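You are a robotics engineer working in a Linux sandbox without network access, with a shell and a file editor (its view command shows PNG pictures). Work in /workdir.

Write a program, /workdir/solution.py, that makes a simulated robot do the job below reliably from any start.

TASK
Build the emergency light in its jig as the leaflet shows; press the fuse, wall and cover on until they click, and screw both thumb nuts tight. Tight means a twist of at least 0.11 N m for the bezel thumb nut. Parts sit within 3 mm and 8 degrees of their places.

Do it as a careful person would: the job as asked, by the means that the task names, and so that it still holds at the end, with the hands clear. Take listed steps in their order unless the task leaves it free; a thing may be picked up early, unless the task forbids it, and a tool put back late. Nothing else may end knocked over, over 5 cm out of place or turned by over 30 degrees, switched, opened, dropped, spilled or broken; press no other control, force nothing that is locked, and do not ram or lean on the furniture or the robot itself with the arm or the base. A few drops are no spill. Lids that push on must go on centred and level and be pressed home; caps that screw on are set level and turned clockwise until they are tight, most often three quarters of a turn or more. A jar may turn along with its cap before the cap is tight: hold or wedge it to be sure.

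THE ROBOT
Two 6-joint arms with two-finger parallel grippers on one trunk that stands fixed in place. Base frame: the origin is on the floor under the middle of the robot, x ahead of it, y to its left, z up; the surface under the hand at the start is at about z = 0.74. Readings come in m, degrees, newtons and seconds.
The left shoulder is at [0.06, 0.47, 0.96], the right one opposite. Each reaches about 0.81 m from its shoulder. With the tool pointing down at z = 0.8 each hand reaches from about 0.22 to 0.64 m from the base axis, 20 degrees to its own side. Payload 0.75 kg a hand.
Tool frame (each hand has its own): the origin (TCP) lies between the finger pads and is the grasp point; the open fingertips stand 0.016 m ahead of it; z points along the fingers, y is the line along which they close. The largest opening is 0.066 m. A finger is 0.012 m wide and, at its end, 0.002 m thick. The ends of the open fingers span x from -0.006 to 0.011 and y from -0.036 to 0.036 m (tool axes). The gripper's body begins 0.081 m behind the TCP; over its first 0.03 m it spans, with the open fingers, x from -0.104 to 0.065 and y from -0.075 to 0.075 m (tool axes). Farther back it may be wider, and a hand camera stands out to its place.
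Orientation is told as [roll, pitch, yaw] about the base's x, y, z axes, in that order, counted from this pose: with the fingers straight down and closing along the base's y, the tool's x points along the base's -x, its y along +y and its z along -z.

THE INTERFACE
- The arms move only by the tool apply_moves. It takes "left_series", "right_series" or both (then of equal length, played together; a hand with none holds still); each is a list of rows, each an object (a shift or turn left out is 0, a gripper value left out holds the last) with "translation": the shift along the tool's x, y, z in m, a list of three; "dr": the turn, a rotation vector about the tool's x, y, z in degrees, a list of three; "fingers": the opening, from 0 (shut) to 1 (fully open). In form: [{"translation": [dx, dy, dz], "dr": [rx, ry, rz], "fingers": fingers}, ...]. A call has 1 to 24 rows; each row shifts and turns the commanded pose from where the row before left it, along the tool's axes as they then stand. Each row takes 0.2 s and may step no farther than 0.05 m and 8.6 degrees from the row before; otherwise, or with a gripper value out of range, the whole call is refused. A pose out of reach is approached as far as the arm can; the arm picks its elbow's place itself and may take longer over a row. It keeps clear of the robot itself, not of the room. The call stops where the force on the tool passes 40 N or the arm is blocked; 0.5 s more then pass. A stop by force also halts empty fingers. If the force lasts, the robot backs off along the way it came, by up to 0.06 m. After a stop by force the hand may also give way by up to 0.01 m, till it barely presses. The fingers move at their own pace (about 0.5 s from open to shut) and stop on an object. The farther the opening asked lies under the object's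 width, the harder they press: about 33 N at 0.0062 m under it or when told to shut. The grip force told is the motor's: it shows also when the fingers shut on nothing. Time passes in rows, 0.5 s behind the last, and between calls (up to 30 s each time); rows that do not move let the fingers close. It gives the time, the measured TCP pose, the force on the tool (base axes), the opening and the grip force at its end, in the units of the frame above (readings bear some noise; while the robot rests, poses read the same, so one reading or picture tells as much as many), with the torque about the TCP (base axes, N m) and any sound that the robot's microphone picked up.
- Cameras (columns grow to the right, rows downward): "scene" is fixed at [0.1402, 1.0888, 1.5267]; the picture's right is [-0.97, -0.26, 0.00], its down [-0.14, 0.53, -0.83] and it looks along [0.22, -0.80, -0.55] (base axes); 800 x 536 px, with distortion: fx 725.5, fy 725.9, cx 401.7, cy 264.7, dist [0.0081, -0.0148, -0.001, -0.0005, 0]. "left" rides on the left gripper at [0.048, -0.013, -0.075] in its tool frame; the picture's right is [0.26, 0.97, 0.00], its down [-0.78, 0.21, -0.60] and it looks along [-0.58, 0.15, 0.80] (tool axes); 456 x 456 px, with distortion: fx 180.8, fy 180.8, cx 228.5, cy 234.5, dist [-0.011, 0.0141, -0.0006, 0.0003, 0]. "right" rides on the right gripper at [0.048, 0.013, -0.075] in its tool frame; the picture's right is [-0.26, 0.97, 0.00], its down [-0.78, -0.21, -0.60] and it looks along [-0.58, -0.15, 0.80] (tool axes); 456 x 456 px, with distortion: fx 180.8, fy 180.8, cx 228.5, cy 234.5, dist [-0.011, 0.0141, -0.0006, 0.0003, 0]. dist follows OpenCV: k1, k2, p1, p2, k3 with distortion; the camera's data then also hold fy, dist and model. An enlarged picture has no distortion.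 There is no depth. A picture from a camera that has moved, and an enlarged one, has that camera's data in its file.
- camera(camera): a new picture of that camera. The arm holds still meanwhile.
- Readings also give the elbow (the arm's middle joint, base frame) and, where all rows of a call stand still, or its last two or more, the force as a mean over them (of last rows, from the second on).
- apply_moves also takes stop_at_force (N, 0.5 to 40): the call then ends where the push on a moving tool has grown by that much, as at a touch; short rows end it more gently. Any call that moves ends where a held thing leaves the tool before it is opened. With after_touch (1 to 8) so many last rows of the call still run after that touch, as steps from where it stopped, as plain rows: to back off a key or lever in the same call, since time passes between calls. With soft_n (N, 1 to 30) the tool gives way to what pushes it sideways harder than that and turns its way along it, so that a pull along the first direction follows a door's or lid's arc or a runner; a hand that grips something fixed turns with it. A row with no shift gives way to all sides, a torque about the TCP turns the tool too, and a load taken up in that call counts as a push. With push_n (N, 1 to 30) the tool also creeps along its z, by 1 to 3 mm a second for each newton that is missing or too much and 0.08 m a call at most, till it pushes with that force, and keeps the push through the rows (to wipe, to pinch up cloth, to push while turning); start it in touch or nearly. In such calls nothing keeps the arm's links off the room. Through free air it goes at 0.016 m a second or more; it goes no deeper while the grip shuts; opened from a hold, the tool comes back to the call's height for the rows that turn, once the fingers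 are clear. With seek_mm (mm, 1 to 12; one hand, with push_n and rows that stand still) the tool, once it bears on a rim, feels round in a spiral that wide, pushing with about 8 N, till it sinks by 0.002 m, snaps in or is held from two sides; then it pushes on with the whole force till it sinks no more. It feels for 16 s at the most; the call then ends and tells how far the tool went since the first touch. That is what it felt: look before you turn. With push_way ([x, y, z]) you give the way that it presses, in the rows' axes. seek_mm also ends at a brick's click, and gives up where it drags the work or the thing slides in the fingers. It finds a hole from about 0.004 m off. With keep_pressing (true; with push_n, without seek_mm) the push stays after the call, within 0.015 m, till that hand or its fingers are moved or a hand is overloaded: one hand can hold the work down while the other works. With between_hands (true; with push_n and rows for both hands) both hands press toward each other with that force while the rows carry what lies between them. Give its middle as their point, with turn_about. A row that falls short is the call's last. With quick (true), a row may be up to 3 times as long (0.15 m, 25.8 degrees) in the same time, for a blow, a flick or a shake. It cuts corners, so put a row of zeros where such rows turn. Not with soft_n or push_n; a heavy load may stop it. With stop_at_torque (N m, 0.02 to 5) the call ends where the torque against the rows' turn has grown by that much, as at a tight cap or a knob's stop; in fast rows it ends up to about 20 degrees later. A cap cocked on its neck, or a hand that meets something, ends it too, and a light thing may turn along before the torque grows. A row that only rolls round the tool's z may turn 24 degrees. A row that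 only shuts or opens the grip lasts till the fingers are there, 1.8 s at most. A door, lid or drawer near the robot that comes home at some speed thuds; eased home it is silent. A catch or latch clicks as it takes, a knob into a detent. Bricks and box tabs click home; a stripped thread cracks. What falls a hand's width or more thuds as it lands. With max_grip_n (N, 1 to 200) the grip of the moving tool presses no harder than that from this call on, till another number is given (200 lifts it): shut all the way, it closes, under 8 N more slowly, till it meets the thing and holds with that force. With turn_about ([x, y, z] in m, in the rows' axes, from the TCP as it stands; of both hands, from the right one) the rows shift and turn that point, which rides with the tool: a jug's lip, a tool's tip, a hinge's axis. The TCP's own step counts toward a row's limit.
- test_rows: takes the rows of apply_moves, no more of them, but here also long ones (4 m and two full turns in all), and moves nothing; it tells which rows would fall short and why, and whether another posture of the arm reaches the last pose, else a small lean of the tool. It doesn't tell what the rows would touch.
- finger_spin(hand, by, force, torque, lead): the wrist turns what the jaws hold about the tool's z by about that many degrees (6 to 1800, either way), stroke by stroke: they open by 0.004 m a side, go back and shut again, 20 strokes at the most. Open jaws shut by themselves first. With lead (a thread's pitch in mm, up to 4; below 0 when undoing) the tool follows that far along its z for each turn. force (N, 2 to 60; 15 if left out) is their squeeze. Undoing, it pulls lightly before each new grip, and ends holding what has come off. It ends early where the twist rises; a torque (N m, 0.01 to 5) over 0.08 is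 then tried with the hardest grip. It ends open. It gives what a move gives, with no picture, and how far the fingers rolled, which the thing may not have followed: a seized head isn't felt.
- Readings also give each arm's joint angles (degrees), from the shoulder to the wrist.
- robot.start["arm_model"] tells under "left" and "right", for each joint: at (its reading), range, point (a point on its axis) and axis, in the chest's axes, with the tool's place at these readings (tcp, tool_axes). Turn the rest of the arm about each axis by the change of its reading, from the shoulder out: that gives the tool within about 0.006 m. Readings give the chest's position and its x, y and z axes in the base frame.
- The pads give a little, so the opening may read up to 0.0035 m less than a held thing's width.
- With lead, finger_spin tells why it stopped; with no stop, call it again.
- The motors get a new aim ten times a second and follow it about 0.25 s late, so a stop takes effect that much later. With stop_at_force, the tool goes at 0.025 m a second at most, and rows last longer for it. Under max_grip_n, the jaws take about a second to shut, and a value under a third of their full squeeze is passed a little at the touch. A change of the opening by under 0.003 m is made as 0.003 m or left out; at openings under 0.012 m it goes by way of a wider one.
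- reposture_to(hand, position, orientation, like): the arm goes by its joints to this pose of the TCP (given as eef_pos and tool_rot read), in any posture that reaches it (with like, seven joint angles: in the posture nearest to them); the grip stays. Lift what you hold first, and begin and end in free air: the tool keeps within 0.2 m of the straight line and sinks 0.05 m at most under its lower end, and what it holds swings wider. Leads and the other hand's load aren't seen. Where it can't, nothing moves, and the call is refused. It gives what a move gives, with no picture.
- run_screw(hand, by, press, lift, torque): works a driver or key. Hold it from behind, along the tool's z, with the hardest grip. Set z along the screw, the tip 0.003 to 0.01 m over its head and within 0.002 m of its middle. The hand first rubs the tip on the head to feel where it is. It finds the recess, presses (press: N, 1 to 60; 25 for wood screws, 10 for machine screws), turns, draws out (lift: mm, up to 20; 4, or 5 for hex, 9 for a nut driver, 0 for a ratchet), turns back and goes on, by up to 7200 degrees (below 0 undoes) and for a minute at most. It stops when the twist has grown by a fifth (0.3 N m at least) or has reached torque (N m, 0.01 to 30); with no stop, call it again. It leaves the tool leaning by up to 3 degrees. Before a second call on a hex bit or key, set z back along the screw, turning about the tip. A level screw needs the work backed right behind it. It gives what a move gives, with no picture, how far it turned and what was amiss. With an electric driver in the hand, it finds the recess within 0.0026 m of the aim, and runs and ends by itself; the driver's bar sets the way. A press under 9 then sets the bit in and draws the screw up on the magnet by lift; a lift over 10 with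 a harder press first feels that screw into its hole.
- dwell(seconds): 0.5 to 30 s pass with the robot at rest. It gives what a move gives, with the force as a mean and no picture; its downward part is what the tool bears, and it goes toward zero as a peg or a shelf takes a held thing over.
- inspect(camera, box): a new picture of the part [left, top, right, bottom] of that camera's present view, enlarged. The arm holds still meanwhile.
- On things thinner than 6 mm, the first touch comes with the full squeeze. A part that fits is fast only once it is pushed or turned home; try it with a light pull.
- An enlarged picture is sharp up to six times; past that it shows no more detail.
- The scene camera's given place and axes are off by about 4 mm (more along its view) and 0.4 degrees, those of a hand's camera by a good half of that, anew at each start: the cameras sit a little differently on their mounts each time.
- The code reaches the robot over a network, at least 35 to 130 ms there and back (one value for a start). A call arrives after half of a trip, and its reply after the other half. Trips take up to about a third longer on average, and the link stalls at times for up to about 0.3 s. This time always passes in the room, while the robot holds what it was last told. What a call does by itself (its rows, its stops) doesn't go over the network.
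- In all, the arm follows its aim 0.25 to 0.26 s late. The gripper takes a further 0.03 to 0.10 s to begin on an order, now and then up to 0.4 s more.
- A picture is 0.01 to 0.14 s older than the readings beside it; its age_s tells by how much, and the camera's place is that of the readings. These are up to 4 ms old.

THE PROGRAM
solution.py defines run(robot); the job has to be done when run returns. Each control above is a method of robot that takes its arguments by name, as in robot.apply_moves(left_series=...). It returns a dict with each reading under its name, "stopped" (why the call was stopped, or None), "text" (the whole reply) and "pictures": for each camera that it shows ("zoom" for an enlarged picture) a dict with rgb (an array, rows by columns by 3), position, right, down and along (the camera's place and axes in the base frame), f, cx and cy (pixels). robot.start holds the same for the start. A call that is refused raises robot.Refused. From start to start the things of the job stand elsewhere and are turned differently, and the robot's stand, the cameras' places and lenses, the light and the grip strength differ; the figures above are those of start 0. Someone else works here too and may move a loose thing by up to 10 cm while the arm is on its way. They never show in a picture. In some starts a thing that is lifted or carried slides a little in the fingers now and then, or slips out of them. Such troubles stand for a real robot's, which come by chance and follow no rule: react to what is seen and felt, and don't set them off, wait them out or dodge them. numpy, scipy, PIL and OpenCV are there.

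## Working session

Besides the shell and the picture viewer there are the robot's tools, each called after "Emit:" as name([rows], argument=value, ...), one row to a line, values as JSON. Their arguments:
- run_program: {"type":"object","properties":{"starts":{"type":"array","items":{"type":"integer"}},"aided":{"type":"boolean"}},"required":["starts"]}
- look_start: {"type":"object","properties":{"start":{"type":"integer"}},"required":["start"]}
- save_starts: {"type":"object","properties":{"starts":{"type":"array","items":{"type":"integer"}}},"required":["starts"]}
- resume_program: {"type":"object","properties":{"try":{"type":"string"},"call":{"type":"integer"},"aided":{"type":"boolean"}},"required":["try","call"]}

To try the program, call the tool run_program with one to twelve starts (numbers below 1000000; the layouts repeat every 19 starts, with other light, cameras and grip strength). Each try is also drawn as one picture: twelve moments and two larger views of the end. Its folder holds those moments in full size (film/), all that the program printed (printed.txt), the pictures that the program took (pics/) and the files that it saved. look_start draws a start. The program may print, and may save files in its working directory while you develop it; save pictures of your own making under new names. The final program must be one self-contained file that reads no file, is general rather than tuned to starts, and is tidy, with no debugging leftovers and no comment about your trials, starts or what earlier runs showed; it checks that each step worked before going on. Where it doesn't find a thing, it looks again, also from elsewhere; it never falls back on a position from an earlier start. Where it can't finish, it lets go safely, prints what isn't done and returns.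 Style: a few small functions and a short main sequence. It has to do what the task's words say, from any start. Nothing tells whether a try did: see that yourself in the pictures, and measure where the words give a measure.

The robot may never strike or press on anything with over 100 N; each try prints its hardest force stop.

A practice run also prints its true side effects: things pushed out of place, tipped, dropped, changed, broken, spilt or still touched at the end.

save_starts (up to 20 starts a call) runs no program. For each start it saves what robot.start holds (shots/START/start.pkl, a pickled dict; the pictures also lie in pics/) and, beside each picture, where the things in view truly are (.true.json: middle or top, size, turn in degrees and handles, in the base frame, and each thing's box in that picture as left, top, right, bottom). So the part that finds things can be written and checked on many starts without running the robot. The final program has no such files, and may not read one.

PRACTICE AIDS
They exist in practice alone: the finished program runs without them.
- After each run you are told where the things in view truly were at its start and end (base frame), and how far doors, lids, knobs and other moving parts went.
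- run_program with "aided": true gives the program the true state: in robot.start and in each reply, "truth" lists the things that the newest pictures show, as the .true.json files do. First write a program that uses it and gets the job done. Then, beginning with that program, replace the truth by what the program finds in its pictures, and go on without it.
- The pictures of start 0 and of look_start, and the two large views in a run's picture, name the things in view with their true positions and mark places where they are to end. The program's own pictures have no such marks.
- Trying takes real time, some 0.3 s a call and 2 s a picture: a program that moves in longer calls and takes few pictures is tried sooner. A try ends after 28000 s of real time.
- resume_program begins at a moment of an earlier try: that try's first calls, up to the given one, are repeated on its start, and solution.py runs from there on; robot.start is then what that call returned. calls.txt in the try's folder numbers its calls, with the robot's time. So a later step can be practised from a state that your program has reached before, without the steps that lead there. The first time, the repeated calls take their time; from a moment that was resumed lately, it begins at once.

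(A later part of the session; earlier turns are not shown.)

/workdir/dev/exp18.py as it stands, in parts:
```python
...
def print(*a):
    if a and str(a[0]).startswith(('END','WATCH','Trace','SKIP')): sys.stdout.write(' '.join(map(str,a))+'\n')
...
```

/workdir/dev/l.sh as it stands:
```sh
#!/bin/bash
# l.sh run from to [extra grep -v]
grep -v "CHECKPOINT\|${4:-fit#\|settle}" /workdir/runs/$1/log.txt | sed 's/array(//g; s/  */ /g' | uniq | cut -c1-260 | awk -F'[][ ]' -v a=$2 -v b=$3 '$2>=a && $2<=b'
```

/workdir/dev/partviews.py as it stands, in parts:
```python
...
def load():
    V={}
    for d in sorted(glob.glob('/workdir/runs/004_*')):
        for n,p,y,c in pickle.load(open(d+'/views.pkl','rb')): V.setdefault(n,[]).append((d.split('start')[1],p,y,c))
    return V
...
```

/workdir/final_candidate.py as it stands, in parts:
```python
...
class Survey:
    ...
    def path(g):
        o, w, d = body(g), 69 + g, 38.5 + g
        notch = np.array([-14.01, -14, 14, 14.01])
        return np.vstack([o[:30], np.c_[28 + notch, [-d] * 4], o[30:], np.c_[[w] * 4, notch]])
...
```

```bash
cd /workdir; ls runs/043_start50; sed -n 360,375p runs/043_start50/calls.txt | cut -c1-250; cat dev/harness.py
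```

```text
calls.txt
ck_after_find_the_jig.pkl
ck_after_find_the_parts.pkl
ck_after_fit_the_bezel.pkl
ck_after_fit_the_black_contact.pkl
ck_after_fit_the_board.pkl
ck_after_fit_the_capacitor.pkl
ck_after_fit_the_chassis.pkl
ck_after_fit_the_cover.pkl
ck_after_fit_the_fuse.pkl
ck_after_fit_the_left_cup.pkl
ck_after_fit_the_left_led.pkl
ck_after_fit_the_left_nut.pkl
ck_after_fit_the_lens.pkl
ck_after_fit_the_red_contact.pkl
ck_after_fit_the_relay.pkl
ck_after_fit_the_right_cup.pkl
ck_after_fit_the_right_led.pkl
ck_after_fit_the_right_nut.pkl
ck_after_fit_the_sink.pkl
ck_after_fit_the_socket.pkl
ck_after_fit_the_switch.pkl
ck_after_fit_the_wall.pkl
ck_after_tighten_the_left_nut.pkl
ck_after_tighten_the_right_nut.pkl
ck_held_bezel.pkl
ck_held_black_contact.pkl
ck_held_board.pkl
ck_held_capacitor.pkl
ck_held_chassis.pkl
ck_held_cover.pkl
ck_held_fuse.pkl
ck_held_left_cup.pkl
ck_held_left_led.pkl
ck_held_left_nut.pkl
ck_held_lens.pkl
ck_held_red_contact.pkl
ck_held_relay.pkl
ck_held_right_cup.pkl
ck_held_right_led.pkl
ck_held_right_nut.pkl
ck_held_sink.pkl
ck_held_socket.pkl
ck_held_switch.pkl
ck_held_wall.pkl
ck_shots.pkl
film
film.png
fits
log.txt
pics
printed.txt
solution.py
360 577.7 s apply_moves
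361 579.1 s apply_moves
362 579.1 s inspect
363 580.7 s apply_moves
364 584.5 s apply_moves
365 589.7 s apply_moves
366 591.9 s apply_moves
367 593.1 s apply_moves
368 594.2 s apply_moves
369 595.4 s apply_moves
370 597.2 s apply_moves
371 598.9 s apply_moves
372 598.9 s inspect
373 605.8 s apply_moves
374 607.2 s apply_moves
375 607.3 s inspect


# ================================================================ DEV HARNESS
import pickle, time, signal, traceback, sys, os, json
np.set_printoptions(precision=2, suppress=True, linewidth=220)
LOG = open('log.txt', 'a')
SPY = None
RECORDS = []


def log(*a):
    LOG.write(' '.join(map(str, ['[%d %.0f]' % (SPY.n, SPY.clock) if SPY else '', *a])) + '\n'); LOG.flush()


def record(name, view, shape, before, seen, others):
    if name.startswith('sight') and not os.environ.get('ALLREC'):
        return
    d = untwist(inv(before) @ seen.pose)
    k = len(RECORDS)
    RECORDS.append(name)
    log('  fit#%d %s m=%.2f n=%d d=%s' % (k, name, seen.match, seen.points, d))
    os.makedirs('fits', exist_ok=True)
    to = inv(view.camera)
    P, _ = edge_points(view, shape, to @ seen.pose, others.at(to))
    with open('fits/%04d.pkl' % k, 'wb') as f:
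        pickle.dump(dict(name=name, n=SPY.n if SPY else 0, jpg=cv2.imencode('.jpg', view.rgb, [1, 93])[1], f=view.f, centre=view.centre,
                         camera=view.camera, before=before, pose=seen.pose, match=seen.match,
                         uv=view.pixels(moved(to @ seen.pose, P)).astype(np.float32), gap=getattr(view, 'gap', None),
                         mount=getattr(view, 'mount', None), scene=getattr(view, 'scene', None)), f)


def checkpoint(tag, bench, shots=None):
    arms = [dict({k: v for k, v in vars(a).items() if k not in ('robot', 'chain', 'sightings', 'finger_fits', 'held', 'reply', 'lens')},
                 held=a.held and a.held.name, chain=vars(a.chain), lens={k: v for k, v in a.lens.items() if k != 'rgb'},
                 reply={k: v for k, v in a.reply.items() if k != 'pictures'},
                 sightings=[(q, t.name, tuple(s)) for q, t, s in a.sightings], finger_fits=[tuple(s) for s in a.finger_fits]) for a in bench.arms]
    things = {n: {k: v for k, v in vars(t).items() if k not in ('kind', 'shape', 'corners')} for n, t in bench.things.items()}
    for d in things.values():
        m = d.get('move')
        d['move'] = m and (m.cost, bench.arms.index(m.arm), tuple(m.grasp), m.ends)
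    sh = [(dict(rgb=v.rgb, f=v.f, cx=v.centre[0], cy=v.centre[1]), v.camera, vars(v.fingers), bench.arms.index(a), q) for v, a, q in shots or []]
    things['$'] = {k: v for k, v in vars(bench).items() if k not in ('arms', 'things')}
    pickle.dump((arms, things, sh, SPY.n, dict(SPY.truth)), open('ck_%s.pkl' % tag.replace(' ', '_'), 'wb'))
    log('CHECKPOINT', tag, 'call', SPY.n)


def restore(path, robot):
    arms, things, sh, n, truth = pickle.load(open(path, 'rb'))
    b = Bench.__new__(Bench)
    b.things, b.arms = {}, []
    vars(b).update(things.pop('$', {}))
    for name, d in things.items():
        b.things[name] = Thing(name)
        vars(b.things[name]).update(d)
    for d in arms:
        a = Arm.__new__(Arm)
        vars(a).update(dict(clicks=0, opening=66, sag=np.zeros(6)), **d)
        a.robot, a.held, a.chain = robot, d['held'] and b.things[d['held']], Chain.__new__(Chain)
        vars(a.chain).update(d['chain'])
        a.sightings, a.finger_fits = [(q, b.things[t], Fit(*s)) for q, t, s in d['sightings']], [Fit(*s) for s in d['finger_fits']]
        if not hasattr(a, 'told_shift'):
            read = camera_pose(a.lens) @ inv(a.told_mount)
            a.told_mount = pose(*CAMERA_PLACE[a.side], rot=a.told_mount[:3, :3])
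            a.told_shift = (camera_pose(a.lens) - read @ a.told_mount)[:3, 3]
        b.arms.append(a)
    for t in b.things.values():
        t.move = t.move and Move(t.move[0], b.arms[t.move[1]], Grasp(*t.move[2]), t.move[3])
    if robot:
        robot.n, robot.truth = n, truth
    return b, [(View(p, c, Shape(**f)), b.arms[i], q) for p, c, f, i, q in sh], truth


TRUE = {'chassis': 'light chassis', 'sink': 'heat sink', 'lens': 'lamp lens', 'cup': 'reflector cup', 'led': 'led module', 'bezel': 'lens bezel',
        'red contact': 'red battery contact', 'black contact': 'black battery contact', 'relay': 'changeover relay', 'board': 'charger board',
        'capacitor': 'capacitor', 'switch': 'switch panel', 'socket': 'socket panel', 'wall': 'housing wall', 'cover': 'lamp cover', 'fuse': 'fuse', 'nut': 'nut', 'jig': 'jig'}


def truth_of(thing):
    key = TRUE.get(thing.name) or TRUE[thing.name.split()[-1]]
    c = [t for t in SPY.last.get('truth') or [] if key in t['name']]
    if c:
        t = min(c, key=lambda t: norm(np.array(t['centre'][:2]) * 1000 - thing.pose[:2, 3]))
        return np.array(t['centre']) * 1000, 'yaw', t['yaw'], 'tilt', t.get('tilt'), t['foot_top_z']


class Timeout(BaseException):
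    pass


def _alarm(*a):
    raise Timeout()


class Spy:
    def __init__(s, robot):
        s.r, s.n, s.start, s.Refused, s.t0, s.truth, s.clock, s.last = robot, 0, robot.start, robot.Refused, time.time(), {}, 0, robot.start
        s.see(robot.start)

    def see(s, r):
        for t in r.get('truth') or []:
            s.truth[(t['name'], tuple(t['centre']))] = dict(t, call=s.n)

    def __getattr__(s, name):
        if name.startswith('__'):
        f = getattr(s.r, name)

        def call(**k):
            if time.time() - s.t0 > LIMIT:
                raise Timeout()
            s.n += 1
            r = f(**k)
            s.clock = r.get('clock', s.clock)
            s.last = r
            s.see(r)
            extra = [l for l in r['text'].split('\n') if not l.startswith(('clock', 'left_', 'right_', 'chest', 'left joints', 'right joints', 'truth', 'stops so far'))]
            if (extra and name != 'inspect') or r.get('heard'):
                log('TEXT', name, extra, repr(r.get('heard')))
            return r
        return call


_run = globals().get('run')


def run(robot):
    global SPY
    signal.signal(signal.SIGALRM, _alarm)
    signal.alarm(LIMIT + 60)
    SPY = spy = Spy(robot)
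    try:
        dev_run(spy)
    except Timeout:
        print('WATCHDOG')
        traceback.print_exc(file=LOG)
    except Exception:
        traceback.print_exc(file=LOG)
        print('Trace', traceback.format_exc()[-300:])
    signal.alarm(0)
    LOG.flush()
    print('END calls', spy.n, 'clock', spy.clock, 'real', round(time.time() - spy.t0), 'cpu', round(time.process_time()))
```

```bash
cd /workdir; cat > /tmp/tr.py <<'EOF'
import pickle,sys
for s in sys.argv[1].split(','):
    import glob
    fs=sorted(glob.glob(f'runs/{s}/ck_*.pkl'), key=lambda f: __import__('os').path.getmtime(f))
    best=None
    for f in fs:
        try:
            d=pickle.load(open(f,'rb'))
        except Exception as e:
            continue
        if best is None or d[3]>best[3]: best=d
    print('==',s,best[3])
    for (n,c),t in best[4].items():
        if any(k in n for k in sys.argv[2].split(',')):
            print(n,c,t.get('yaw'),t.get('tilt'),t.get('foot_top_z'),t['call'])
EOF
python3 /tmp/tr.py 043_start50,043_start52,043_start45,043_start41 cover,wall; cat runs/043_start50/printed.txt | cut -c1-300 | head -30; dev/l.sh 043_start41 368 397
```

```text
== 043_start50 798
housing wall (0.404, 0.3, 0.772) -90.0 0 [0.744, 0.8] 264
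housing wall (0.401, 0.302, 0.829) -90.0 1 [0.8, 0.858] 265
housing wall (0.424, -0.027, 0.843) -90.0 1 [0.814, 0.871] 267
housing wall (0.425, -0.03, 0.829) -90.0 0 [0.801, 0.858] 268
housing wall (0.425, -0.03, 0.798) -90.0 0 [0.769, 0.826] 270
housing wall (0.424, -0.03, 0.788) -90.0 0 [0.759, 0.816] 273
housing wall (0.424, -0.03, 0.787) -90.0 0 [0.759, 0.815] 287
housing wall (0.424, -0.03, 0.786) -90.0 0 [0.758, 0.814] 798
== 043_start52 805
housing wall (0.404, 0.35, 0.772) -90.0 0 [0.744, 0.8] 94
housing wall (0.391, 0.323, 0.772) -90.0 0 [0.744, 0.8] 269
housing wall (0.393, 0.323, 0.772) -90.0 0 [0.744, 0.8] 270
housing wall (0.39, 0.326, 0.83) -89.0 0 [0.801, 0.858] 271
housing wall (0.424, 0.021, 0.844) -91.0 0 [0.815, 0.872] 273
housing wall (0.425, 0.02, 0.828) -90.0 0 [0.8, 0.857] 274
housing wall (0.423, 0.021, 0.796) -90.0 0 [0.768, 0.824] 276
housing wall (0.424, 0.02, 0.794) -90.0 0 [0.766, 0.822] 277
housing wall (0.424, 0.02, 0.787) -90.0 0 [0.759, 0.815] 296
housing wall (0.424, 0.02, 0.788) -90.0 0 [0.76, 0.816] 281
housing wall (0.424, 0.02, 0.786) -90.0 0 [0.758, 0.814] 805
== 043_start45 595
housing wall (0.454, 0.3, 0.772) -90.0 0 [0.744, 0.8] 307
housing wall (0.45, 0.304, 0.844) -89.0 1 [0.815, 0.873] 308
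housing wall (0.471, -0.032, 0.842) -90.0 0 [0.813, 0.871] 310
housing wall (0.475, -0.031, 0.829) -90.0 0 [0.8, 0.857] 311
housing wall (0.472, -0.029, 0.824) -90.0 1 [0.794, 0.853] 312
housing wall (0.476, -0.031, 0.835) -90.0 1 [0.806, 0.864] 313
housing wall (0.474, -0.03, 0.796) -90.0 1 [0.767, 0.824] 315
housing wall (0.473, -0.03, 0.788) -90.0 1 [0.759, 0.817] 316
housing wall (0.474, -0.03, 0.787) -90.0 0 [0.759, 0.815] 331
housing wall (0.473, -0.03, 0.787) -90.0 0 [0.759, 0.815] 332
housing wall (0.474, -0.03, 0.788) -89.0 0 [0.759, 0.816] 319
housing wall (0.473, -0.031, 0.787) -90.0 1 [0.758, 0.816] 335
housing wall (0.473, -0.03, 0.786) -90.0 1 [0.758, 0.815] 334
housing wall (0.474, -0.03, 0.786) -90.0 0 [0.758, 0.814] 431
housing wall (0.475, -0.031, 0.786) -90.0 0 [0.758, 0.814] 451
housing wall (0.474, -0.031, 0.786) -90.0 0 [0.758, 0.814] 447
housing wall (0.475, -0.032, 0.786) -90.0 0 [0.758, 0.814] 470
housing wall (0.476, -0.033, 0.786) -91.0 0 [0.758, 0.814] 595
housing wall (0.477, -0.033, 0.786) -91.0 0 [0.758, 0.814] 586
== 043_start41 847
housing wall (0.404, 0.346, 0.772) -90.0 0 [0.744, 0.8] 278
housing wall (0.4, 0.348, 0.828) -90.0 1 [0.799, 0.857] 279
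housing wall (0.421, 0.022, 0.845) -89.0 1 [0.815, 0.874] 281
housing wall (0.423, 0.019, 0.827) -90.0 0 [0.799, 0.855] 282
housing wall (0.425, 0.017, 0.801) -90.0 1 [0.772, 0.83] 284
housing wall (0.424, 0.02, 0.792) -89.0 0 [0.764, 0.821] 285
housing wall (0.424, 0.02, 0.787) -90.0 0 [0.758, 0.815] 301
housing wall (0.424, 0.02, 0.788) -90.0 1 [0.759, 0.816] 299
housing wall (0.424, 0.02, 0.786) -90.0 0 [0.758, 0.814] 847
The light is built.
END calls 801 clock 1434.7 real 2529 cpu 281
[370 610] held [0.73, 0.72, 0.72]
[372 613] held [0.75, 0.71, 0.72]
[375 617] held [0.73, 0.72, 0.72]
[377 622] at [ 0.55 0.74 2.32 -0.08 -0.13 -0.04] [2.2, -1.0, -4.3]
[378 625] at [ 0.68 0. 2.75 -0.18 -0.23 -0.11] [6.7, -7.2, -1.1]
[379 626] at [ 0.01 0.88 1.89 0.02 -0.03 0.04] [-5.0, 4.5, 6.2]
[380 627] at [-0.29 1.02 1.65 0.13 0.07 0.21] [-2.8, 3.3, 8.4]
[380 627] INSERT cover 1.6523585021254803 attempt 0
[384 631] seated [(0.61, [-0.35, 0.09, 1.2 , -0.37, -0.41, 0.32])), (0.62, [-0.48, 0. , 1.75, -0.61, 0.01, 0.28])), (0.63, [-0.5 , 0. , 1.77, -0.63, 0.02, 0.27]))]
[384 631] truth None ([424., 20., 767.]), 'yaw', -90.0, 'tilt', 0, [0.752, 0.782])
[391 642] press 8 [427.3 21.76 843.34] [-1.1, 2.8, 12.9] 0.0
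[392 643] TEXT apply_moves ['heard: snap'] 'snap'
[392 643] press 13 [426.99 22.04 842.26] [6.0, -8.2, 16.8] 0.0
[396 647] seated [(0.69, [ 0.07, 0.06, -0.95, 0.56, -0.08, 0.03])), (0.7, [-0.02, 0.06, -1.21, 0.52, -0.06, -0.07])), (0.71, [ 0.01, -0.02, -1.14, 0.53, -0.06, -0.11]))]
[396 647] truth None ([424., 20., 767.]), 'yaw', -90.0, 'tilt', 0, [0.752, 0.782])
[396 647] RESULT cover [ 0.07 0.06 -0.95 0.56 -0.08 0.03] True
[396 647] PLAN sink left cost 2.5 direct 2.5 lean 10 grasp [0. 0. 7.37] 0 to [426.23 23.35 825.74] -89 stretch [326, 557] room [[8, 8], [2, 8]]
```

```bash
cd /workdir; cat dev/exp25.py; cat dev/whole.py; cat dev/mk.sh; dev/l.sh 043_start45 418 532 'settle'
```

```text
LIMIT=400
def dev_run(robot):
    bench,_,_=restore('/workdir/runs/034_start21/ck_held_chassis.pkl',robot)
    T=bench.things
    persist(bench,fit_part,T['chassis'])
    persist(bench,fit_part,T['black contact'])
    print(second_look(bench,T['black contact']))
    print(work_has_moved(bench,bench.arms[0]))
    find_again(bench,T['relay'])
    persist(bench,fit_part,T['relay'])
    persist(bench,clear_away)
LIMIT=4000
def dev_run(robot):
    _run(robot)
#!/bin/bash
# mk.sh experiment.py : builds a dev solution.py
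cd /workdir; cat src/*.py dev/harness.py $1 > solution.py; python -c "import ast;ast.parse(open('solution.py').read())"
[418 673] fit#168 work m=0.14 n=760 d=[-0.35 -0.13 0.04 0.01 -0. 0.29]
[418 673] fit#169 seated cover m=0.64 n=523 d=[-0.12 -0.39 1.08 -0.32 0.38 -0.94]
[418 673] seated [(0.64, [-0.12, -0.39, 1.08, -0.32, 0.38, -0.94])), (0.65, [-0.14, -0.42, 1.53, -0.29, 0.17, -0.93])), (0.65, [-0.16, -0.45, 1.56, -0.28, 0.16, -0.94]))]
[418 673] truth None ([474., -30., 767.]), 'yaw', -90.0, 'tilt', 0, [0.752, 0.782])
[418 673] RESULT cover [-0.12 -0.39 1.08 -0.32 0.38 -0.94] True
[426 690] PLAN sink left cost 8.5 direct 8.5 lean -30 grasp [-12. 0. 9.] 0 to [468.39 -34.67 826.19] 88 stretch [544, 583] room [[8, 8], [4, 8]]
[429 697] fit#170 sink m=0.86 n=727 d=[ 0.73 -1. 0.14 -0.03 -0.05 -0.07]
[431 699] fit#171 sink m=0.84 n=970 d=[ 0.04 0.01 0.41 -0.04 -0.05 -0. ]
[432 701] TEXT apply_moves ['stopped in row 4 (left hand): the force on the tool passed its limit at 40 N (the readings are from after the stop); the commanded pose is now the measured one'] None
[432 701] MISHAP the left arm stopped: stopped in row 4 (left hand): the force on the tool passed its limit at 40 N (the readings are from after the stop); the commanded pose is now the measured one
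[444 719] PLAN sink left cost 8.5 direct 8.5 lean -30 grasp [-12. 0. 9.] 0 to [468.39 -34.67 826.19] 88 stretch [544, 583] room [[8, 8], [4, 8]]
[447 726] fit#172 sink m=0.87 n=720 d=[-0.26 -0.2 -0.22 -0.04 -0.02 -0.05]
[449 729] fit#173 sink m=0.85 n=970 d=[ 0.41 0.1 0.02 -0.01 -0. 0.02]
[452 732] TEXT apply_moves ['stopped in row 4 (left hand): the force on the tool passed its limit at 41 N (the readings are from after the stop); the commanded pose is now the measured one'] None
[452 732] MISHAP the left arm stopped: stopped in row 4 (left hand): the force on the tool passed its limit at 41 N (the readings are from after the stop); the commanded pose is now the measured one
[464 752] PLAN sink left cost 8.5 direct 8.5 lean -30 grasp [-12. 0. 9.] 0 to [468.39 -34.67 826.19] 88 stretch [544, 583] room [[8, 8], [4, 8]]
[467 759] fit#174 sink m=0.87 n=727 d=[-0.27 0.04 -0.11 -0.03 -0.01 -0.01]
[469 761] fit#175 sink m=0.85 n=979 d=[ 0.12 -0.22 0.2 -0.02 -0.02 0.01]
[471 764] TEXT apply_moves ['stopped in row 4 (left hand): the force on the tool passed its limit at 40 N (the readings are from after the stop); the commanded pose is now the measured one'] None
[471 764] MISHAP the left arm stopped: stopped in row 4 (left hand): the force on the tool passed its limit at 40 N (the readings are from after the stop); the commanded pose is now the measured one
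[483 782] PLAN sink left cost 8.5 direct 8.5 lean -30 grasp [-12. 0. 9.] 0 to [468.39 -34.67 826.19] 88 stretch [544, 583] room [[8, 8], [4, 8]]
[486 789] fit#176 sink m=0.87 n=724 d=[ 0.02 0.14 0.03 -0. 0.01 0.03]
[488 791] fit#177 sink m=0.85 n=974 d=[-0.04 -0.09 0.14 -0.02 0.01 -0.01]
[490 794] down 62 [ 3.76 -1.81 14.17 -1.29 0.42 -1.49]
[492 795] fit#178 sink m=0.85 n=923 d=[ 0.03 0.26 -0.06 -0.01 -0. -0.02]
[493 797] down 62 [ 5.43 0.03 13.34 -1.05 -0.36 -0.83]
[495 798] fit#179 sink m=0.86 n=906 d=[-0.03 -0.09 0.11 -0. -0.01 0.02]
[496 800] down 62 [ 2.39 0.46 13.18 -1.02 0.54 -1.2 ]
[496 800] MISHAP the fingers do not get down beside the sink
[498 802] TEXT apply_moves ['stopped in row 2 (left hand): the force on the tool passed its limit at 40 N (the readings are from after the stop); the commanded pose is now the measured one'] None
[507 810] fit#180 sink m=0.85 n=351 d=[-0.15 0.2 -0. -0.26 0.07 -0.18]
[507 810] fit#181 sink m=0.78 n=282 d=[ 0.31 0.75 0.71 -0.09 -0.06 0.02]
[507 810] fit#182 sink m=0.43 n=625 d=[ 2.07 -0.8 -0.66 -0.02 0.01 1.17]
[507 810] fit#183 sink m=0.38 n=422 d=[ 0.48 0.6 0.51 -0.04 0.02 -0.03]
[507 810] fit#184 sink m=0.31 n=470 d=[-4.08 1. -1.17 -0.01 -0.01 3.91]
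[507 810] fit#185 sink m=0.55 n=360 d=[-4.8 1.84 -0.06 -0.04 -0.01 -1.1 ]
[507 810] locate sink [(0.85, 0.61, 381.0, 156.0, 743.0), (0.43, 0.25, 403.0, 122.0, 741.0), (0.55, 0.16, 356.0, 189.0, 742.0)]
[514 825] PLAN sink left cost 8.5 direct 8.5 lean -30 grasp [-12. 0. 9.] 0 to [468.39 -34.67 826.19] 88 stretch [545, 583] room [[8, 8], [4, 8]]
[517 832] fit#186 sink m=0.88 n=724 d=[ 0.42 -0.73 0.52 0.03 -0.04 0.19]
[519 834] fit#187 sink m=0.84 n=974 d=[ 0.03 -0.18 -0.02 0.05 -0.03 -0.01]
[522 838] down 62 [ 5.19 -2.07 13.57 -1.23 -0.61 -0.68]
[524 839] fit#188 sink m=0.86 n=931 d=[-0.04 -0.09 0.17 0.02 -0.02 0.01]
[527 843] down 62 [ 4.14 0.41 12.72 -1.4 0.52 -1.1 ]
[529 844] fit#189 sink m=0.86 n=903 d=[ 0.1 -0.14 -0.03 0.02 -0.02 0.02]
[530 846] down 62 [ 4.22 0.71 12.93 -0.96 -0.12 -1.17]
[530 846] MISHAP the fingers do not get down beside the sink
```

```bash
cd /workdir; cat src/g_plan.py; sed -n 1,336p src/f_bench.py
```

```text
# ---------------------------------------------------------------- choosing arm and grasp

Grasp = namedtuple('Grasp', 'tool width cost')
Move = namedtuple('Move', 'cost arm grasp ends')
NO_MOVE = Move(np.inf, None, None, ())
DETOUR, SHADE = 4.5, 10


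def opening_for(grasp):
    return min(max(grasp.width + 8, 13), 66)


def grasps(thing, holds):
    """The tool poses (part's axes) that hold the part and keep it off the gripper's body and camera."""
    for x, y, z, turn, width, cost in holds:
        for flip in (0,) if thing.kind.period == ROUND else (0, 180):
            for lean in range(-30, 51, 5):
                G = tool(x, y, z + 5 * np.sin(np.radians(abs(lean))), turn + flip, lean) @ inv(PINCH)
                P = moved(inv(G), thing.corners)
                if P[:, 2].min() > -76 and norm(P - (48, 0, -75), axis=1).min() > 24:
                    yield Grasp(G, width, cost + ((lean - 10) / 20) ** 2)


def all_moves(bench, thing, holds=None):
    return sorted((Move(grasp.cost, arm, grasp, ()) for arm in bench.arms for grasp in grasps(thing, holds or thing.kind.holds)),
                  key=lambda move: move.cost)


def strain(arm, T, opening, rise, relief):
    """How awkward it is for the arm to come down to T from that much higher."""
    stretch = max(arm.chain.stretch(T), arm.chain.stretch(raised(T, rise)))
    if stretch > REACH:
        return np.inf
    fingers, back = (relief.margin(moved(T, points)) for points in hand_points(opening))
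    if not fingers or back < 4:
        return np.inf
    q = arm.chain.posture(T)
    spare = np.minimum(q - arm.offsets - arm.chain.limits[:, 0], arm.chain.limits[:, 1] - q + arm.offsets)
    if (spare < (10, 2, 10, 70, 10, 10)).any() or q[4] < 18:
        return np.inf
    return max(stretch - 565, 0) / 15 + 5 / fingers ** 1.5 + 3 * (back < 8) + (q[5] / 130) ** 2 + 3 / spare[1]


def extended(moves, thing, T, rise, relief, only_best=False):
    """The moves, cheapest first, each with one more end: the part at T or turned so that it looks the same."""
    found = [NO_MOVE]
    for move in moves:
        if move.cost >= (min(m.cost for m in found) if only_best else np.inf):
            break
        ends = [T @ pose(yaw=turn) for turn in range(0, 360, thing.kind.period)]
        costs = [strain(move.arm, end @ move.grasp.tool, opening_for(move.grasp), rise, relief) for end in ends]
        found.append(move._replace(cost=move.cost + min(costs), ends=move.ends + (ends[np.argmin(costs)],)))
    return sorted(found, key=lambda move: move.cost)


def fetching_cost(bench, thing, relief):
    return extended(all_moves(bench, thing), thing, thing.pose, 20, relief, True)[0].cost


def free_places(bench, thing):
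    """Bare places between the arms where the part could be put down, those nearest to both first."""
    views = bench.survey(bench.arms[0], [(350, 70)]) + bench.survey(bench.arms[1], [(350, -70)])
    room = Survey([view for view, _, _ in views]).room()
    low, high = thing.corners.min(0), thing.corners.max(0)
    foot = np.mgrid[low[0]:high[0]:9j, low[1]:high[1]:5j, 0:1].reshape(3, -1).T
    shoulders = np.array([arm.chain.shoulder[:2] for arm in bench.arms])
    for x, y in sorted(np.mgrid[280:480:12, -200:201:12].reshape(2, -1).T, key=lambda p: norm(p - shoulders, axis=1).max()):
        for yaw in range(0, thing.kind.period, 30):
            P = moved(pose(x, y, 0, yaw), foot)
            if P[:, 0].min() > 275 and room[tuple((P[:, :2] - BENCH[0]).astype(int).T[::-1])].min() > 12:
                yield pose(x, y, TABLE + 2, yaw)


def plan(bench, thing):
    """The next move of a part: straight to its seat, or to a place from where it can be brought there when it is due."""
    now, due = bench.relief(thing), bench.relief(thing, list(STEPS)[:list(STEPS).index(thing.name)])
    moves = all_moves(bench, thing)
    seating = extended(moves, thing, bench.seat(thing.name), STEPS[thing.name].drop + 10, due)
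    direct = extended(seating, thing, thing.pose, 20, due, True)[0]
    best, price = direct._replace(ends=direct.ends[::-1]), direct.cost - DETOUR * (3 if thing.nested else 1)
    if price > seating[0].cost:
        fetching = extended(moves, thing, thing.pose, 20, now)
        places = list(free_places(bench, thing))
        for place in places[::1 + len(places) // 80]:
            first = extended(fetching, thing, place, 20, now, True)[0]
            second = extended(seating, thing, place, 20, due, True)[0] if first.cost < price else NO_MOVE
            if first.cost + second.cost < price:
                best, price = first, first.cost + second.cost
    if best.arm is None:
        raise Mishap(f'no arm can bring the {thing.name} to its place')
    log('PLAN', thing.name, best.arm.side, 'cost %.1f' % best.cost, 'direct %.1f' % direct.cost, 'lean', round(np.degrees(np.arcsin(-best.grasp.tool[2, 0]))),  #DEV
        'grasp', (best.grasp.tool @ PINCH)[:3, 3], round(yaw_of(best.grasp.tool @ pose(rot=DOWN))), 'to', best.ends[1][:3, 3], round(yaw_of(best.ends[1])),  #DEV
        'stretch', [round(best.arm.chain.stretch(e @ best.grasp.tool)) for e in best.ends],  #DEV
        'room', [[due.margin(moved(e @ best.grasp.tool, p)) for p in hand_points(opening_for(best.grasp))] for e in best.ends])  #DEV
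    return best


def plan_strokes(bench, nut):
    """The arm and grasp that turn a nut in the longest strokes, and the nut's poses at both ends of a stroke."""
    relief, best = bench.relief(nut), NO_MOVE
    for move in all_moves(bench, nut):
        middle = pose(*nut.pose[:3, 3], move.arm.chain.bearing(nut.pose[:3, 3]))
        for half in (60, 45, 30, 20):
            if move.cost + 150 / half < best.cost:
                turned = [middle @ pose(yaw=turn) for turn in (half, -half, 0)]
                worst = max(strain(move.arm, T @ move.grasp.tool, opening_for(move.grasp), 20, relief) for T in turned)
                best = min(best, move._replace(cost=move.cost + 150 / half + worst, ends=turned[:2]), key=lambda m: m.cost)
    if best.arm is None:
        raise Mishap(f'no arm can turn the {nut.name}')
    log('STROKES', nut.name, best.arm.side, 'cost %.1f' % best.cost, 'lean', round(np.degrees(np.arcsin(-best.grasp.tool[2, 0]))), yaw_of(inv(best.ends[1]) @ best.ends[0]))  #DEV
    return best


def in_the_shade(bench, part):
    """The loose parts that the hands could hardly reach once this one is built in."""
    near = [t for t in bench.known(bench.things[part])
            if t.name in STEPS and not t.built and norm((t.pose - bench.seat(part))[:2, 3]) < 260]
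    return [t for t in near
            if fetching_cost(bench, t, bench.relief(t, [part])) > fetching_cost(bench, t, bench.relief(t)) + SHADE]


# ---------------------------------------------------------------- what stands where

TRAY = TABLE + 4
LOOK_NOISE = spread(0.4, 0.15)
MARGINS = (8, 4, 2, 1)
FRAME = ('jig', 'chassis', 'wall', 'cover', 'sink', 'bezel')


class Thing:
    """A part or fixture: its pose with the doubt in it and, while it is held, its pose in the tool's axes."""

    def __init__(self, name):
        self.name, self.kind = name, KINDS[name.split()[-1]]
        self.shape, self.corners = self.kind.shape, self.kind.shape.corners()
        self.pose = self.cov = self.in_hand = self.level = self.move = None
        self.built, self.clicked, self.missing, self.blanks, self.twists = name == 'jig', False, False, [], []
        self.clear = 0.4 if name in FAINT else 0.56
        self.nested = name in KIT and KIT[name][2] is not NOTHING

    def lies_at(self, T, level=None, doubt=1.5):
        """Notes that it stands upright near T, on the given level or on an unknown one."""
        self.pose, self.level = pose(*T[:2, 3], level or T[2, 3], yaw_of(T)), level
        self.cov = spread([doubt, doubt, 0.3 if level else 2], [0.2, 0.2, doubt * 50 / max(20, self.corners[:, 0].max())])

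    def points(self):
        return moved(self.pose, self.corners)

    def observe(self, view, others, doubts=(LOOK_NOISE,), needed=None):
        """Corrects the pose by a view, with the least of the doubts that will do; tells how well the shape was met."""
        fits = [fit(view, self.shape, self.pose, self.cov + doubt, others) for doubt in doubts]
        k = likeliest(fits)
        record(self.name, view, self.shape, self.pose, fits[k], others)  #DEV
        if fits[k].match >= (needed or self.clear):
            self.pose, self.cov = fits[k].pose, inv(inv(self.cov + doubts[k]) + fits[k].weight)
        return fits[k].match

    def lost(self, why):
        """Notes that it has to be looked for anew."""
        self.missing = True
        return Mishap(why.format(self.name))

    def send_back(self):
        """Makes the place that it was taken from the end of its move."""
        self.move = self.move._replace(ends=self.move.ends[:1] * 2)


class Relief:
    """The height over the bench of some things at their poses, grown by each of the margins."""

    def __init__(self, poses):
        top = np.full(np.ptp(BENCH, axis=0).astype(int)[::-1], TABLE - 3, np.float32)
        faces = [face for thing, T in poses.items()
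                 for face in moved(T, thing.shape.tris if len(thing.shape.tris) else [thing.corners])]
        for face in sorted(faces, key=lambda face: face[:, 2].max()):
            outline = cv2.convexHull((4 * (face[:, :2] - BENCH[0])).astype(np.int32))
            cv2.fillConvexPoly(top, outline, float(face[:, 2].max()), cv2.LINE_8, 2)
        self.grown = {m: cv2.dilate(top, cv2.getStructuringElement(cv2.MORPH_ELLIPSE, (2 * m + 1,) * 2)) for m in MARGINS}

    def headroom(self, points, margin):
        """How far the points could sink before one comes down on something within the margin."""
        top = self.grown[margin]
        i, j = np.clip((points[:, :2] - BENCH[0]).round().astype(int), 0, np.array(top.shape[::-1]) - 1).T
        return (points[:, 2] - top[j, i]).min()

    def margin(self, points):
        return next((m for m in MARGINS if self.headroom(points, m) > m / 2), 0)


class Bench:
    """Both arms, and all that they have found."""

    def __init__(self, robot):
        self.arms = [Arm(robot, 'left'), Arm(robot, 'right')]
        self.things = {name: Thing(name) for name in ['jig', 'leaflet', 'nests', *STEPS]}

    def known(self, *but):
        return [thing for thing in self.things.values() if thing.pose is not None and thing not in but]

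    def seat(self, part):
        """Where a part is to end, by the pose of what it goes on."""
        base = self.things[STEPS[part].base]
        return (base.pose if base.built else self.seat(base.name)) @ STEPS[part].seat

    def work(self):
        """The shape of the jig with all that is built in it; the small parts in it only hide its edges."""
        to_jig = inv(self.things['jig'].pose)
        return sum(((t.shape if t.name in FRAME else t.shape.hiding_only()).at(to_jig @ t.pose)
                    for t in self.known() if t.built), NOTHING)

    def move_work(self, T):
        shift = T @ inv(self.things['jig'].pose)
        for thing in self.known():
            if thing.built:
                thing.pose = shift @ thing.pose

    def relief(self, but, built=()):
        """The bench without one thing, as it will be when the named parts are built in too."""
        poses = {thing: self.seat(thing.name) if thing.name in built else thing.pose for thing in self.known(but)}
        return Relief(poses)

    def around(self, *things):
        """The shapes that may hide the given things."""
        near = [t for t in self.known(*things) if norm((t.pose - things[0].pose)[:2, 3]) < 170 and t.name != 'leaflet']
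        return sum((t.shape.at(t.pose).hiding_only() for t in near), NOTHING)

    def travel(self, arm, goal, opening=None):
        """Takes the hand up, across and down to the goal, clear of all things, after the other hand has made way."""
        for other in self.arms:
            if other is not arm and norm((other.tcp - parking(other))[:3, 3]) > 60:
                self.cross(other, parking(other))
        self.cross(arm, goal, opening)

    def cross(self, arm, goal, opening=None):
        relief, start = self.relief(arm.held), arm.tcp
        points = np.vstack(hand_points(max(arm.gap, opening or 0)))
        if arm.held:
            points = np.r_[points, moved(arm.held.in_hand, arm.held.corners)]
        floor = TABLE + (30 if len(self.known()) > 3 else 130)
        for height in np.arange(min(start[2, 3], goal[2, 3]), 1200, 15):
            ends = [arm.chain.within_reach(raised(T, max(height - T[2, 3], 0))) for T in (start, goal)]
            path = np.linspace(arm.chain.inverse(ends[0], arm.q + arm.offsets), arm.chain.posture(ends[1]), 25)
            swept = np.vstack([moved(arm.chain.forward(q)[0], points) for q in path])
            if relief.headroom(swept, 8) > 22 and swept[:, 2].min() > floor:
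                break
        if ends[0][2, 3] > start[2, 3] + 2:
            arm.line(ends[0], 30)
        arm.regain_aim()
        arm.swing(ends[1], opening)
        if ends[1][2, 3] > goal[2, 3] + 2:
            arm.line(goal, 30)

    def view_of(self, arm, point, distance, turn=0., lean=0.):
        self.travel(arm, arm.viewpoint(np.array(point, float), distance, turn, lean), 66)

    def survey(self, arm, spots):
        """Views of the bench around the spots, each with the joint angles that it was taken at."""
        views = []
        for x, y in spots:
            self.view_of(arm, (x, y, TRAY), 290, -0.8 * arm.chain.bearing((x, y)))
            for box in ([48, 10, 238, 200], [218, 10, 408, 200]):
                views.append((arm.zoom(box), arm, arm.q))
        return views


def parking(arm):
    return tool(300, np.sign(arm.chain.shoulder[1]) * 420, 980)


# ---------------------------------------------------------------- finding things

def best_views(views, T, count=2):
    """The views that have the pose T nearest to their middle."""
    def offside(view):
        return abs(view.pixels(moved(inv(view.camera) @ T, [0, 0, 10])) - view.size / 2).max()
    return sorted((view for view in views if offside(view) < 225), key=offside)[:count]


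def locate(bench, survey, thing, yaws=None, needed=0.39):
    """Finds a thing in the survey, and takes its edges out of it."""
    def trial(score, T):
        thing.lies_at(T, doubt=2.5)
        matches = [thing.observe(view, bench.around(thing), [spread(1, 0.3)], needed) for view in best_views(survey.views, T)]
        return max(matches, default=0), score, thing.pose, thing.cov

    def rough_match(T):
        return sum(fit(view, thing.shape, T, spread([1.5, 1.5, 1], [0.3, 0.3, 1]), bench.around(thing), tolerance=1).match
                   for view in best_views(survey.views, thing.pose, 3))

    found = survey.search(thing.shape, yaws or (0, 1 if thing.kind.period == ROUND else thing.kind.period), 3)
    trials = [trial(score, T) for score, T in found]
    log('locate', thing.name, [(round(float(m), 2), round(float(s), 2), *T[:3, 3].round().tolist()) for m, s, T, _ in trials])  #DEV
    match, _, thing.pose, thing.cov = max(trials, key=lambda t: t[0] + t[1])
    if match < needed:
        thing.pose = None
        return False
    if thing.kind.period == 360 and not yaws:
        log('  flip', [round(float(rough_match(T)), 2) for T in (thing.pose, thing.pose @ pose(yaw=180))])  #DEV
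        trial(0, max(thing.pose, thing.pose @ pose(yaw=180), key=rough_match))
    survey.erase(thing.points())
    return True


def sight(arm, q, view, thing, doubt, others=NOTHING):
    """Fits a thing in a view and keeps that for the calibration."""
    seen = fit(view, thing.shape, thing.pose, doubt, others)
    record('sight ' + thing.name, view, thing.shape, thing.pose, seen, others)  #DEV
    if seen.match > 0.42 and seen.points > 60:
        arm.sightings.append((q, thing, seen._replace(pose=inv(view.camera) @ seen.pose)))


def find_jig(bench, arm, spots):
    """The jig's pose as the arm sees it before its readings are corrected."""
    jig = bench.things['jig']
    for x, y in spots:
        bench.view_of(arm, (x, y, TRAY), 330)
        view = arm.zoom([88, 0, 368, 280])
        fits = [fit(view, jig.shape, T @ pose(yaw=turn), spread([5, 5, 12], 4))
                for _, T in Survey([view]).search(jig.shape, (0, 180), 2) for turn in (0, 180)]
        log('jig', [round(float(f.match), 2) for f in fits])  #DEV
        seen = max(fits, key=lambda f: f.match)
        if seen.match > 0.52:
            arm.sightings.append((arm.q, jig, seen._replace(pose=inv(view.camera) @ seen.pose)))
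            return seen.pose
    raise Mishap('the jig is not to be seen')


def learn_arms(bench):
    """Finds the jig, and from several views of it and of the fingers the errors in each arm's readings."""
    jig = bench.things['jig']
    spots = [(x, y) for y in (-30, -170, 110) for x in (490, 390, 590)]
    for count, arm in enumerate(bench.arms, 1):
        jig.lies_at(find_jig(bench, arm, spots), TABLE)
        for opening in (16, 66):
            arm.release(opening)
            view = arm.zoom([128, 130, 328, 330])
            view.camera, view.fingers = np.eye(4), NOTHING
            arm.finger_fits.append(fit(view, finger_shape(arm.gap), inv(arm.told_mount), spread(2.5, 0.3)))
        for distance, turn, lean in [(260, 0, 0), (300, 0, -10), (220, -70, 0), (170, 0, 30), (200, 70, 0), (200, 130, 0)]:
            calibrate(bench.arms[:count])
            bench.view_of(arm, jig.pose[:3, 3] + (0, 0, 12), distance, turn, lean)
            view = arm.look(jig.points(), 20)
            sight(arm, arm.q, view, jig, spread(4, 1.5))
        calibrate(bench.arms[:count])
        spots.insert(0, jig.pose[:2, 3])


def find_kit(bench, survey):
    """Finds the tray of small parts by the pattern that they stand in."""
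    things, nests, yaw = {name: bench.things[name] for name in KIT}, bench.things['nests'], yaw_of(bench.things['jig'].pose)
    pattern = sum((things[name].shape.at(pose(x, y)) for name, (x, y, _) in KIT.items()), NOTHING)
    for yaws in ((yaw - 25, yaw + 25), (yaw + 25, yaw + 335)):
        for _, T in survey.search(pattern + nests.shape, yaws, 4, fine=True):
            fits = [fit(view, pattern, T, spread([3, 3, 2], [0.4, 0.4, 1.5])) for view in best_views(survey.views, T, 3)]
            seen = max(fits, key=lambda f: f.match * min(f.points, 500), default=None)
            log('kit', [(round(float(f.match), 2), f.points) for f in fits], T[:3, 3], yaw_of(T))  #DEV
            if seen and seen.match > 0.38:
                nests.lies_at(seen.pose, TRAY)
                for name, (x, y, _) in KIT.items():
                    things[name].lies_at(nests.pose @ pose(x, y), TRAY)
                    survey.erase(things[name].points())
                return


def find_leaflet(bench, views):
    """Finds the leaflet, which stands behind the jig, by its lower edge."""
    leaflet, jig = bench.things['leaflet'], bench.things['jig'].pose
    behind = Survey(views, jig[:2, 3] + np.array([[-100, -450], [400, 450]]))
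    found = behind.search(leaflet.shape, (yaw_of(jig) - 21, yaw_of(jig) + 21), 12)
    log('leaflet', [(round(float(s), 2), *(inv(jig) @ T)[:2, 3].round().tolist(), round(yaw_of(T))) for s, T in found])  #DEV
    leaflet.lies_at(next((T for _, T in found if 130 < (inv(jig) @ T)[1, 3] < 280), jig @ pose(0, 150)), TABLE)


def survey_all(bench, shift=0):
    shots = []
    for arm, (inner, outer) in zip(bench.arms[::-1], [(-130, -360), (100, 310)]):
        spots = [(620, inner), (470, inner), (320, inner), (320, outer), (470, outer), (620, outer)]
        shots += bench.survey(arm, np.add(spots, shift))
    return shots


def take_stock(bench):
    """Looks the bench over for all the parts, and from other places again while one is not found."""
    shots = []
    for shift in (0, 35, -35):
        shots += survey_all(bench, shift)
        checkpoint('shots', bench, shots)  #DEV
        sort_out(bench, shots)
        unseen = [thing.name for thing in bench.things.values() if thing.pose is None]
        if not unseen:
            return
    raise Mishap('not to be seen: ' + ', '.join(unseen))


def sort_out(bench, shots):
    things, views = bench.things, [view for view, _, _ in shots]
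    survey = Survey(views)
    survey.erase(things['jig'].points())
    for name in ('chassis', 'wall', 'cover'):
        locate(bench, survey, things[name])
    find_kit(bench, survey)
    for thing in bench.known(things['jig'], things['nests']):
        thing.level = TRAY
        for view, arm, q in shots:
            if best_views([view], thing.pose):
                sight(arm, q, view, thing, spread(2, [0.3, 0.3, 1]), bench.around(thing))
    calibrate(bench.arms)
    for view, arm, q in shots:
        view.camera = arm.chain.forward(q + arm.offsets)[0] @ arm.mount
    find_leaflet(bench, views)
    survey = Survey(views)
    for thing in bench.known():
        thing.lies_at(thing.pose, thing.level)
        survey.erase(thing.points())
    for name in ('sink', 'bezel', 'left cup', 'right cup', 'left led', 'right led', 'lens'):
        locate(bench, survey, things[name])


def spot_again(bench, thing, last, views, area):
    """Finds a thing among the others, turned much as it was or else any way."""
    survey = Survey(views, area)
    for other in bench.known(bench.things['nests']):
        survey.erase(other.points(), 2)
    for blank in thing.blanks[1:]:
        survey.erase(moved(blank, thing.corners), 2)
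    return locate(bench, survey, thing, (yaw_of(last) - 40, yaw_of(last) + 41)) or locate(bench, survey, thing)


def find_again(bench, thing):
    """Looks for a thing around its last place, and then all over the bench."""
    last, thing.pose, thing.built = (thing.blanks + [thing.pose])[0], None, False
    arm, (x, y) = min(bench.arms, key=lambda arm: norm(arm.chain.shoulder - last[:3, 3])), last[:2, 3].round()
    for shift in (None, 30, -30):
        shots = bench.survey(arm, [(x + 60, y), (x - 60, y)]) if shift is None else survey_all(bench, shift)
        checkpoint('again%d' % SPY.n, bench, shots)  #DEV
        area = np.clip([(x - 150, y - 150), (x + 150, y + 150)], *BENCH) if shift is None else BENCH
        if spot_again(bench, thing, last, [view for view, _, _ in shots], area):
            thing.missing = False
            return
    thing.pose = last
    raise Mishap(f'the {thing.name} is not to be seen')


def work_has_moved(bench, arm):
    """Looks for the jig from above; where it stands elsewhere, all that is built in it is taken to have gone along."""
    jig = bench.things['jig']
    bench.view_of(arm, jig.pose[:3, 3], 380)
    view, yaw = arm.zoom([88, 0, 368, 280]), yaw_of(jig.pose)
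    guesses = [jig.pose] + [T for _, T in Survey([view]).search(jig.shape, (yaw - 40, yaw + 41), 2)]
    fits = [fit(view, bench.work(), T, spread([4, 4, 2], [0.3, 0.3, 2])) for T in guesses]
    seen, before = fits[likeliest(fits)], jig.pose
    record('jig again', view, bench.work(), before, seen, NOTHING)  #DEV
    if seen.match > 0.4:
        bench.move_work(seen.pose)
    return norm(gap_between(before, jig.pose)) > 10
```

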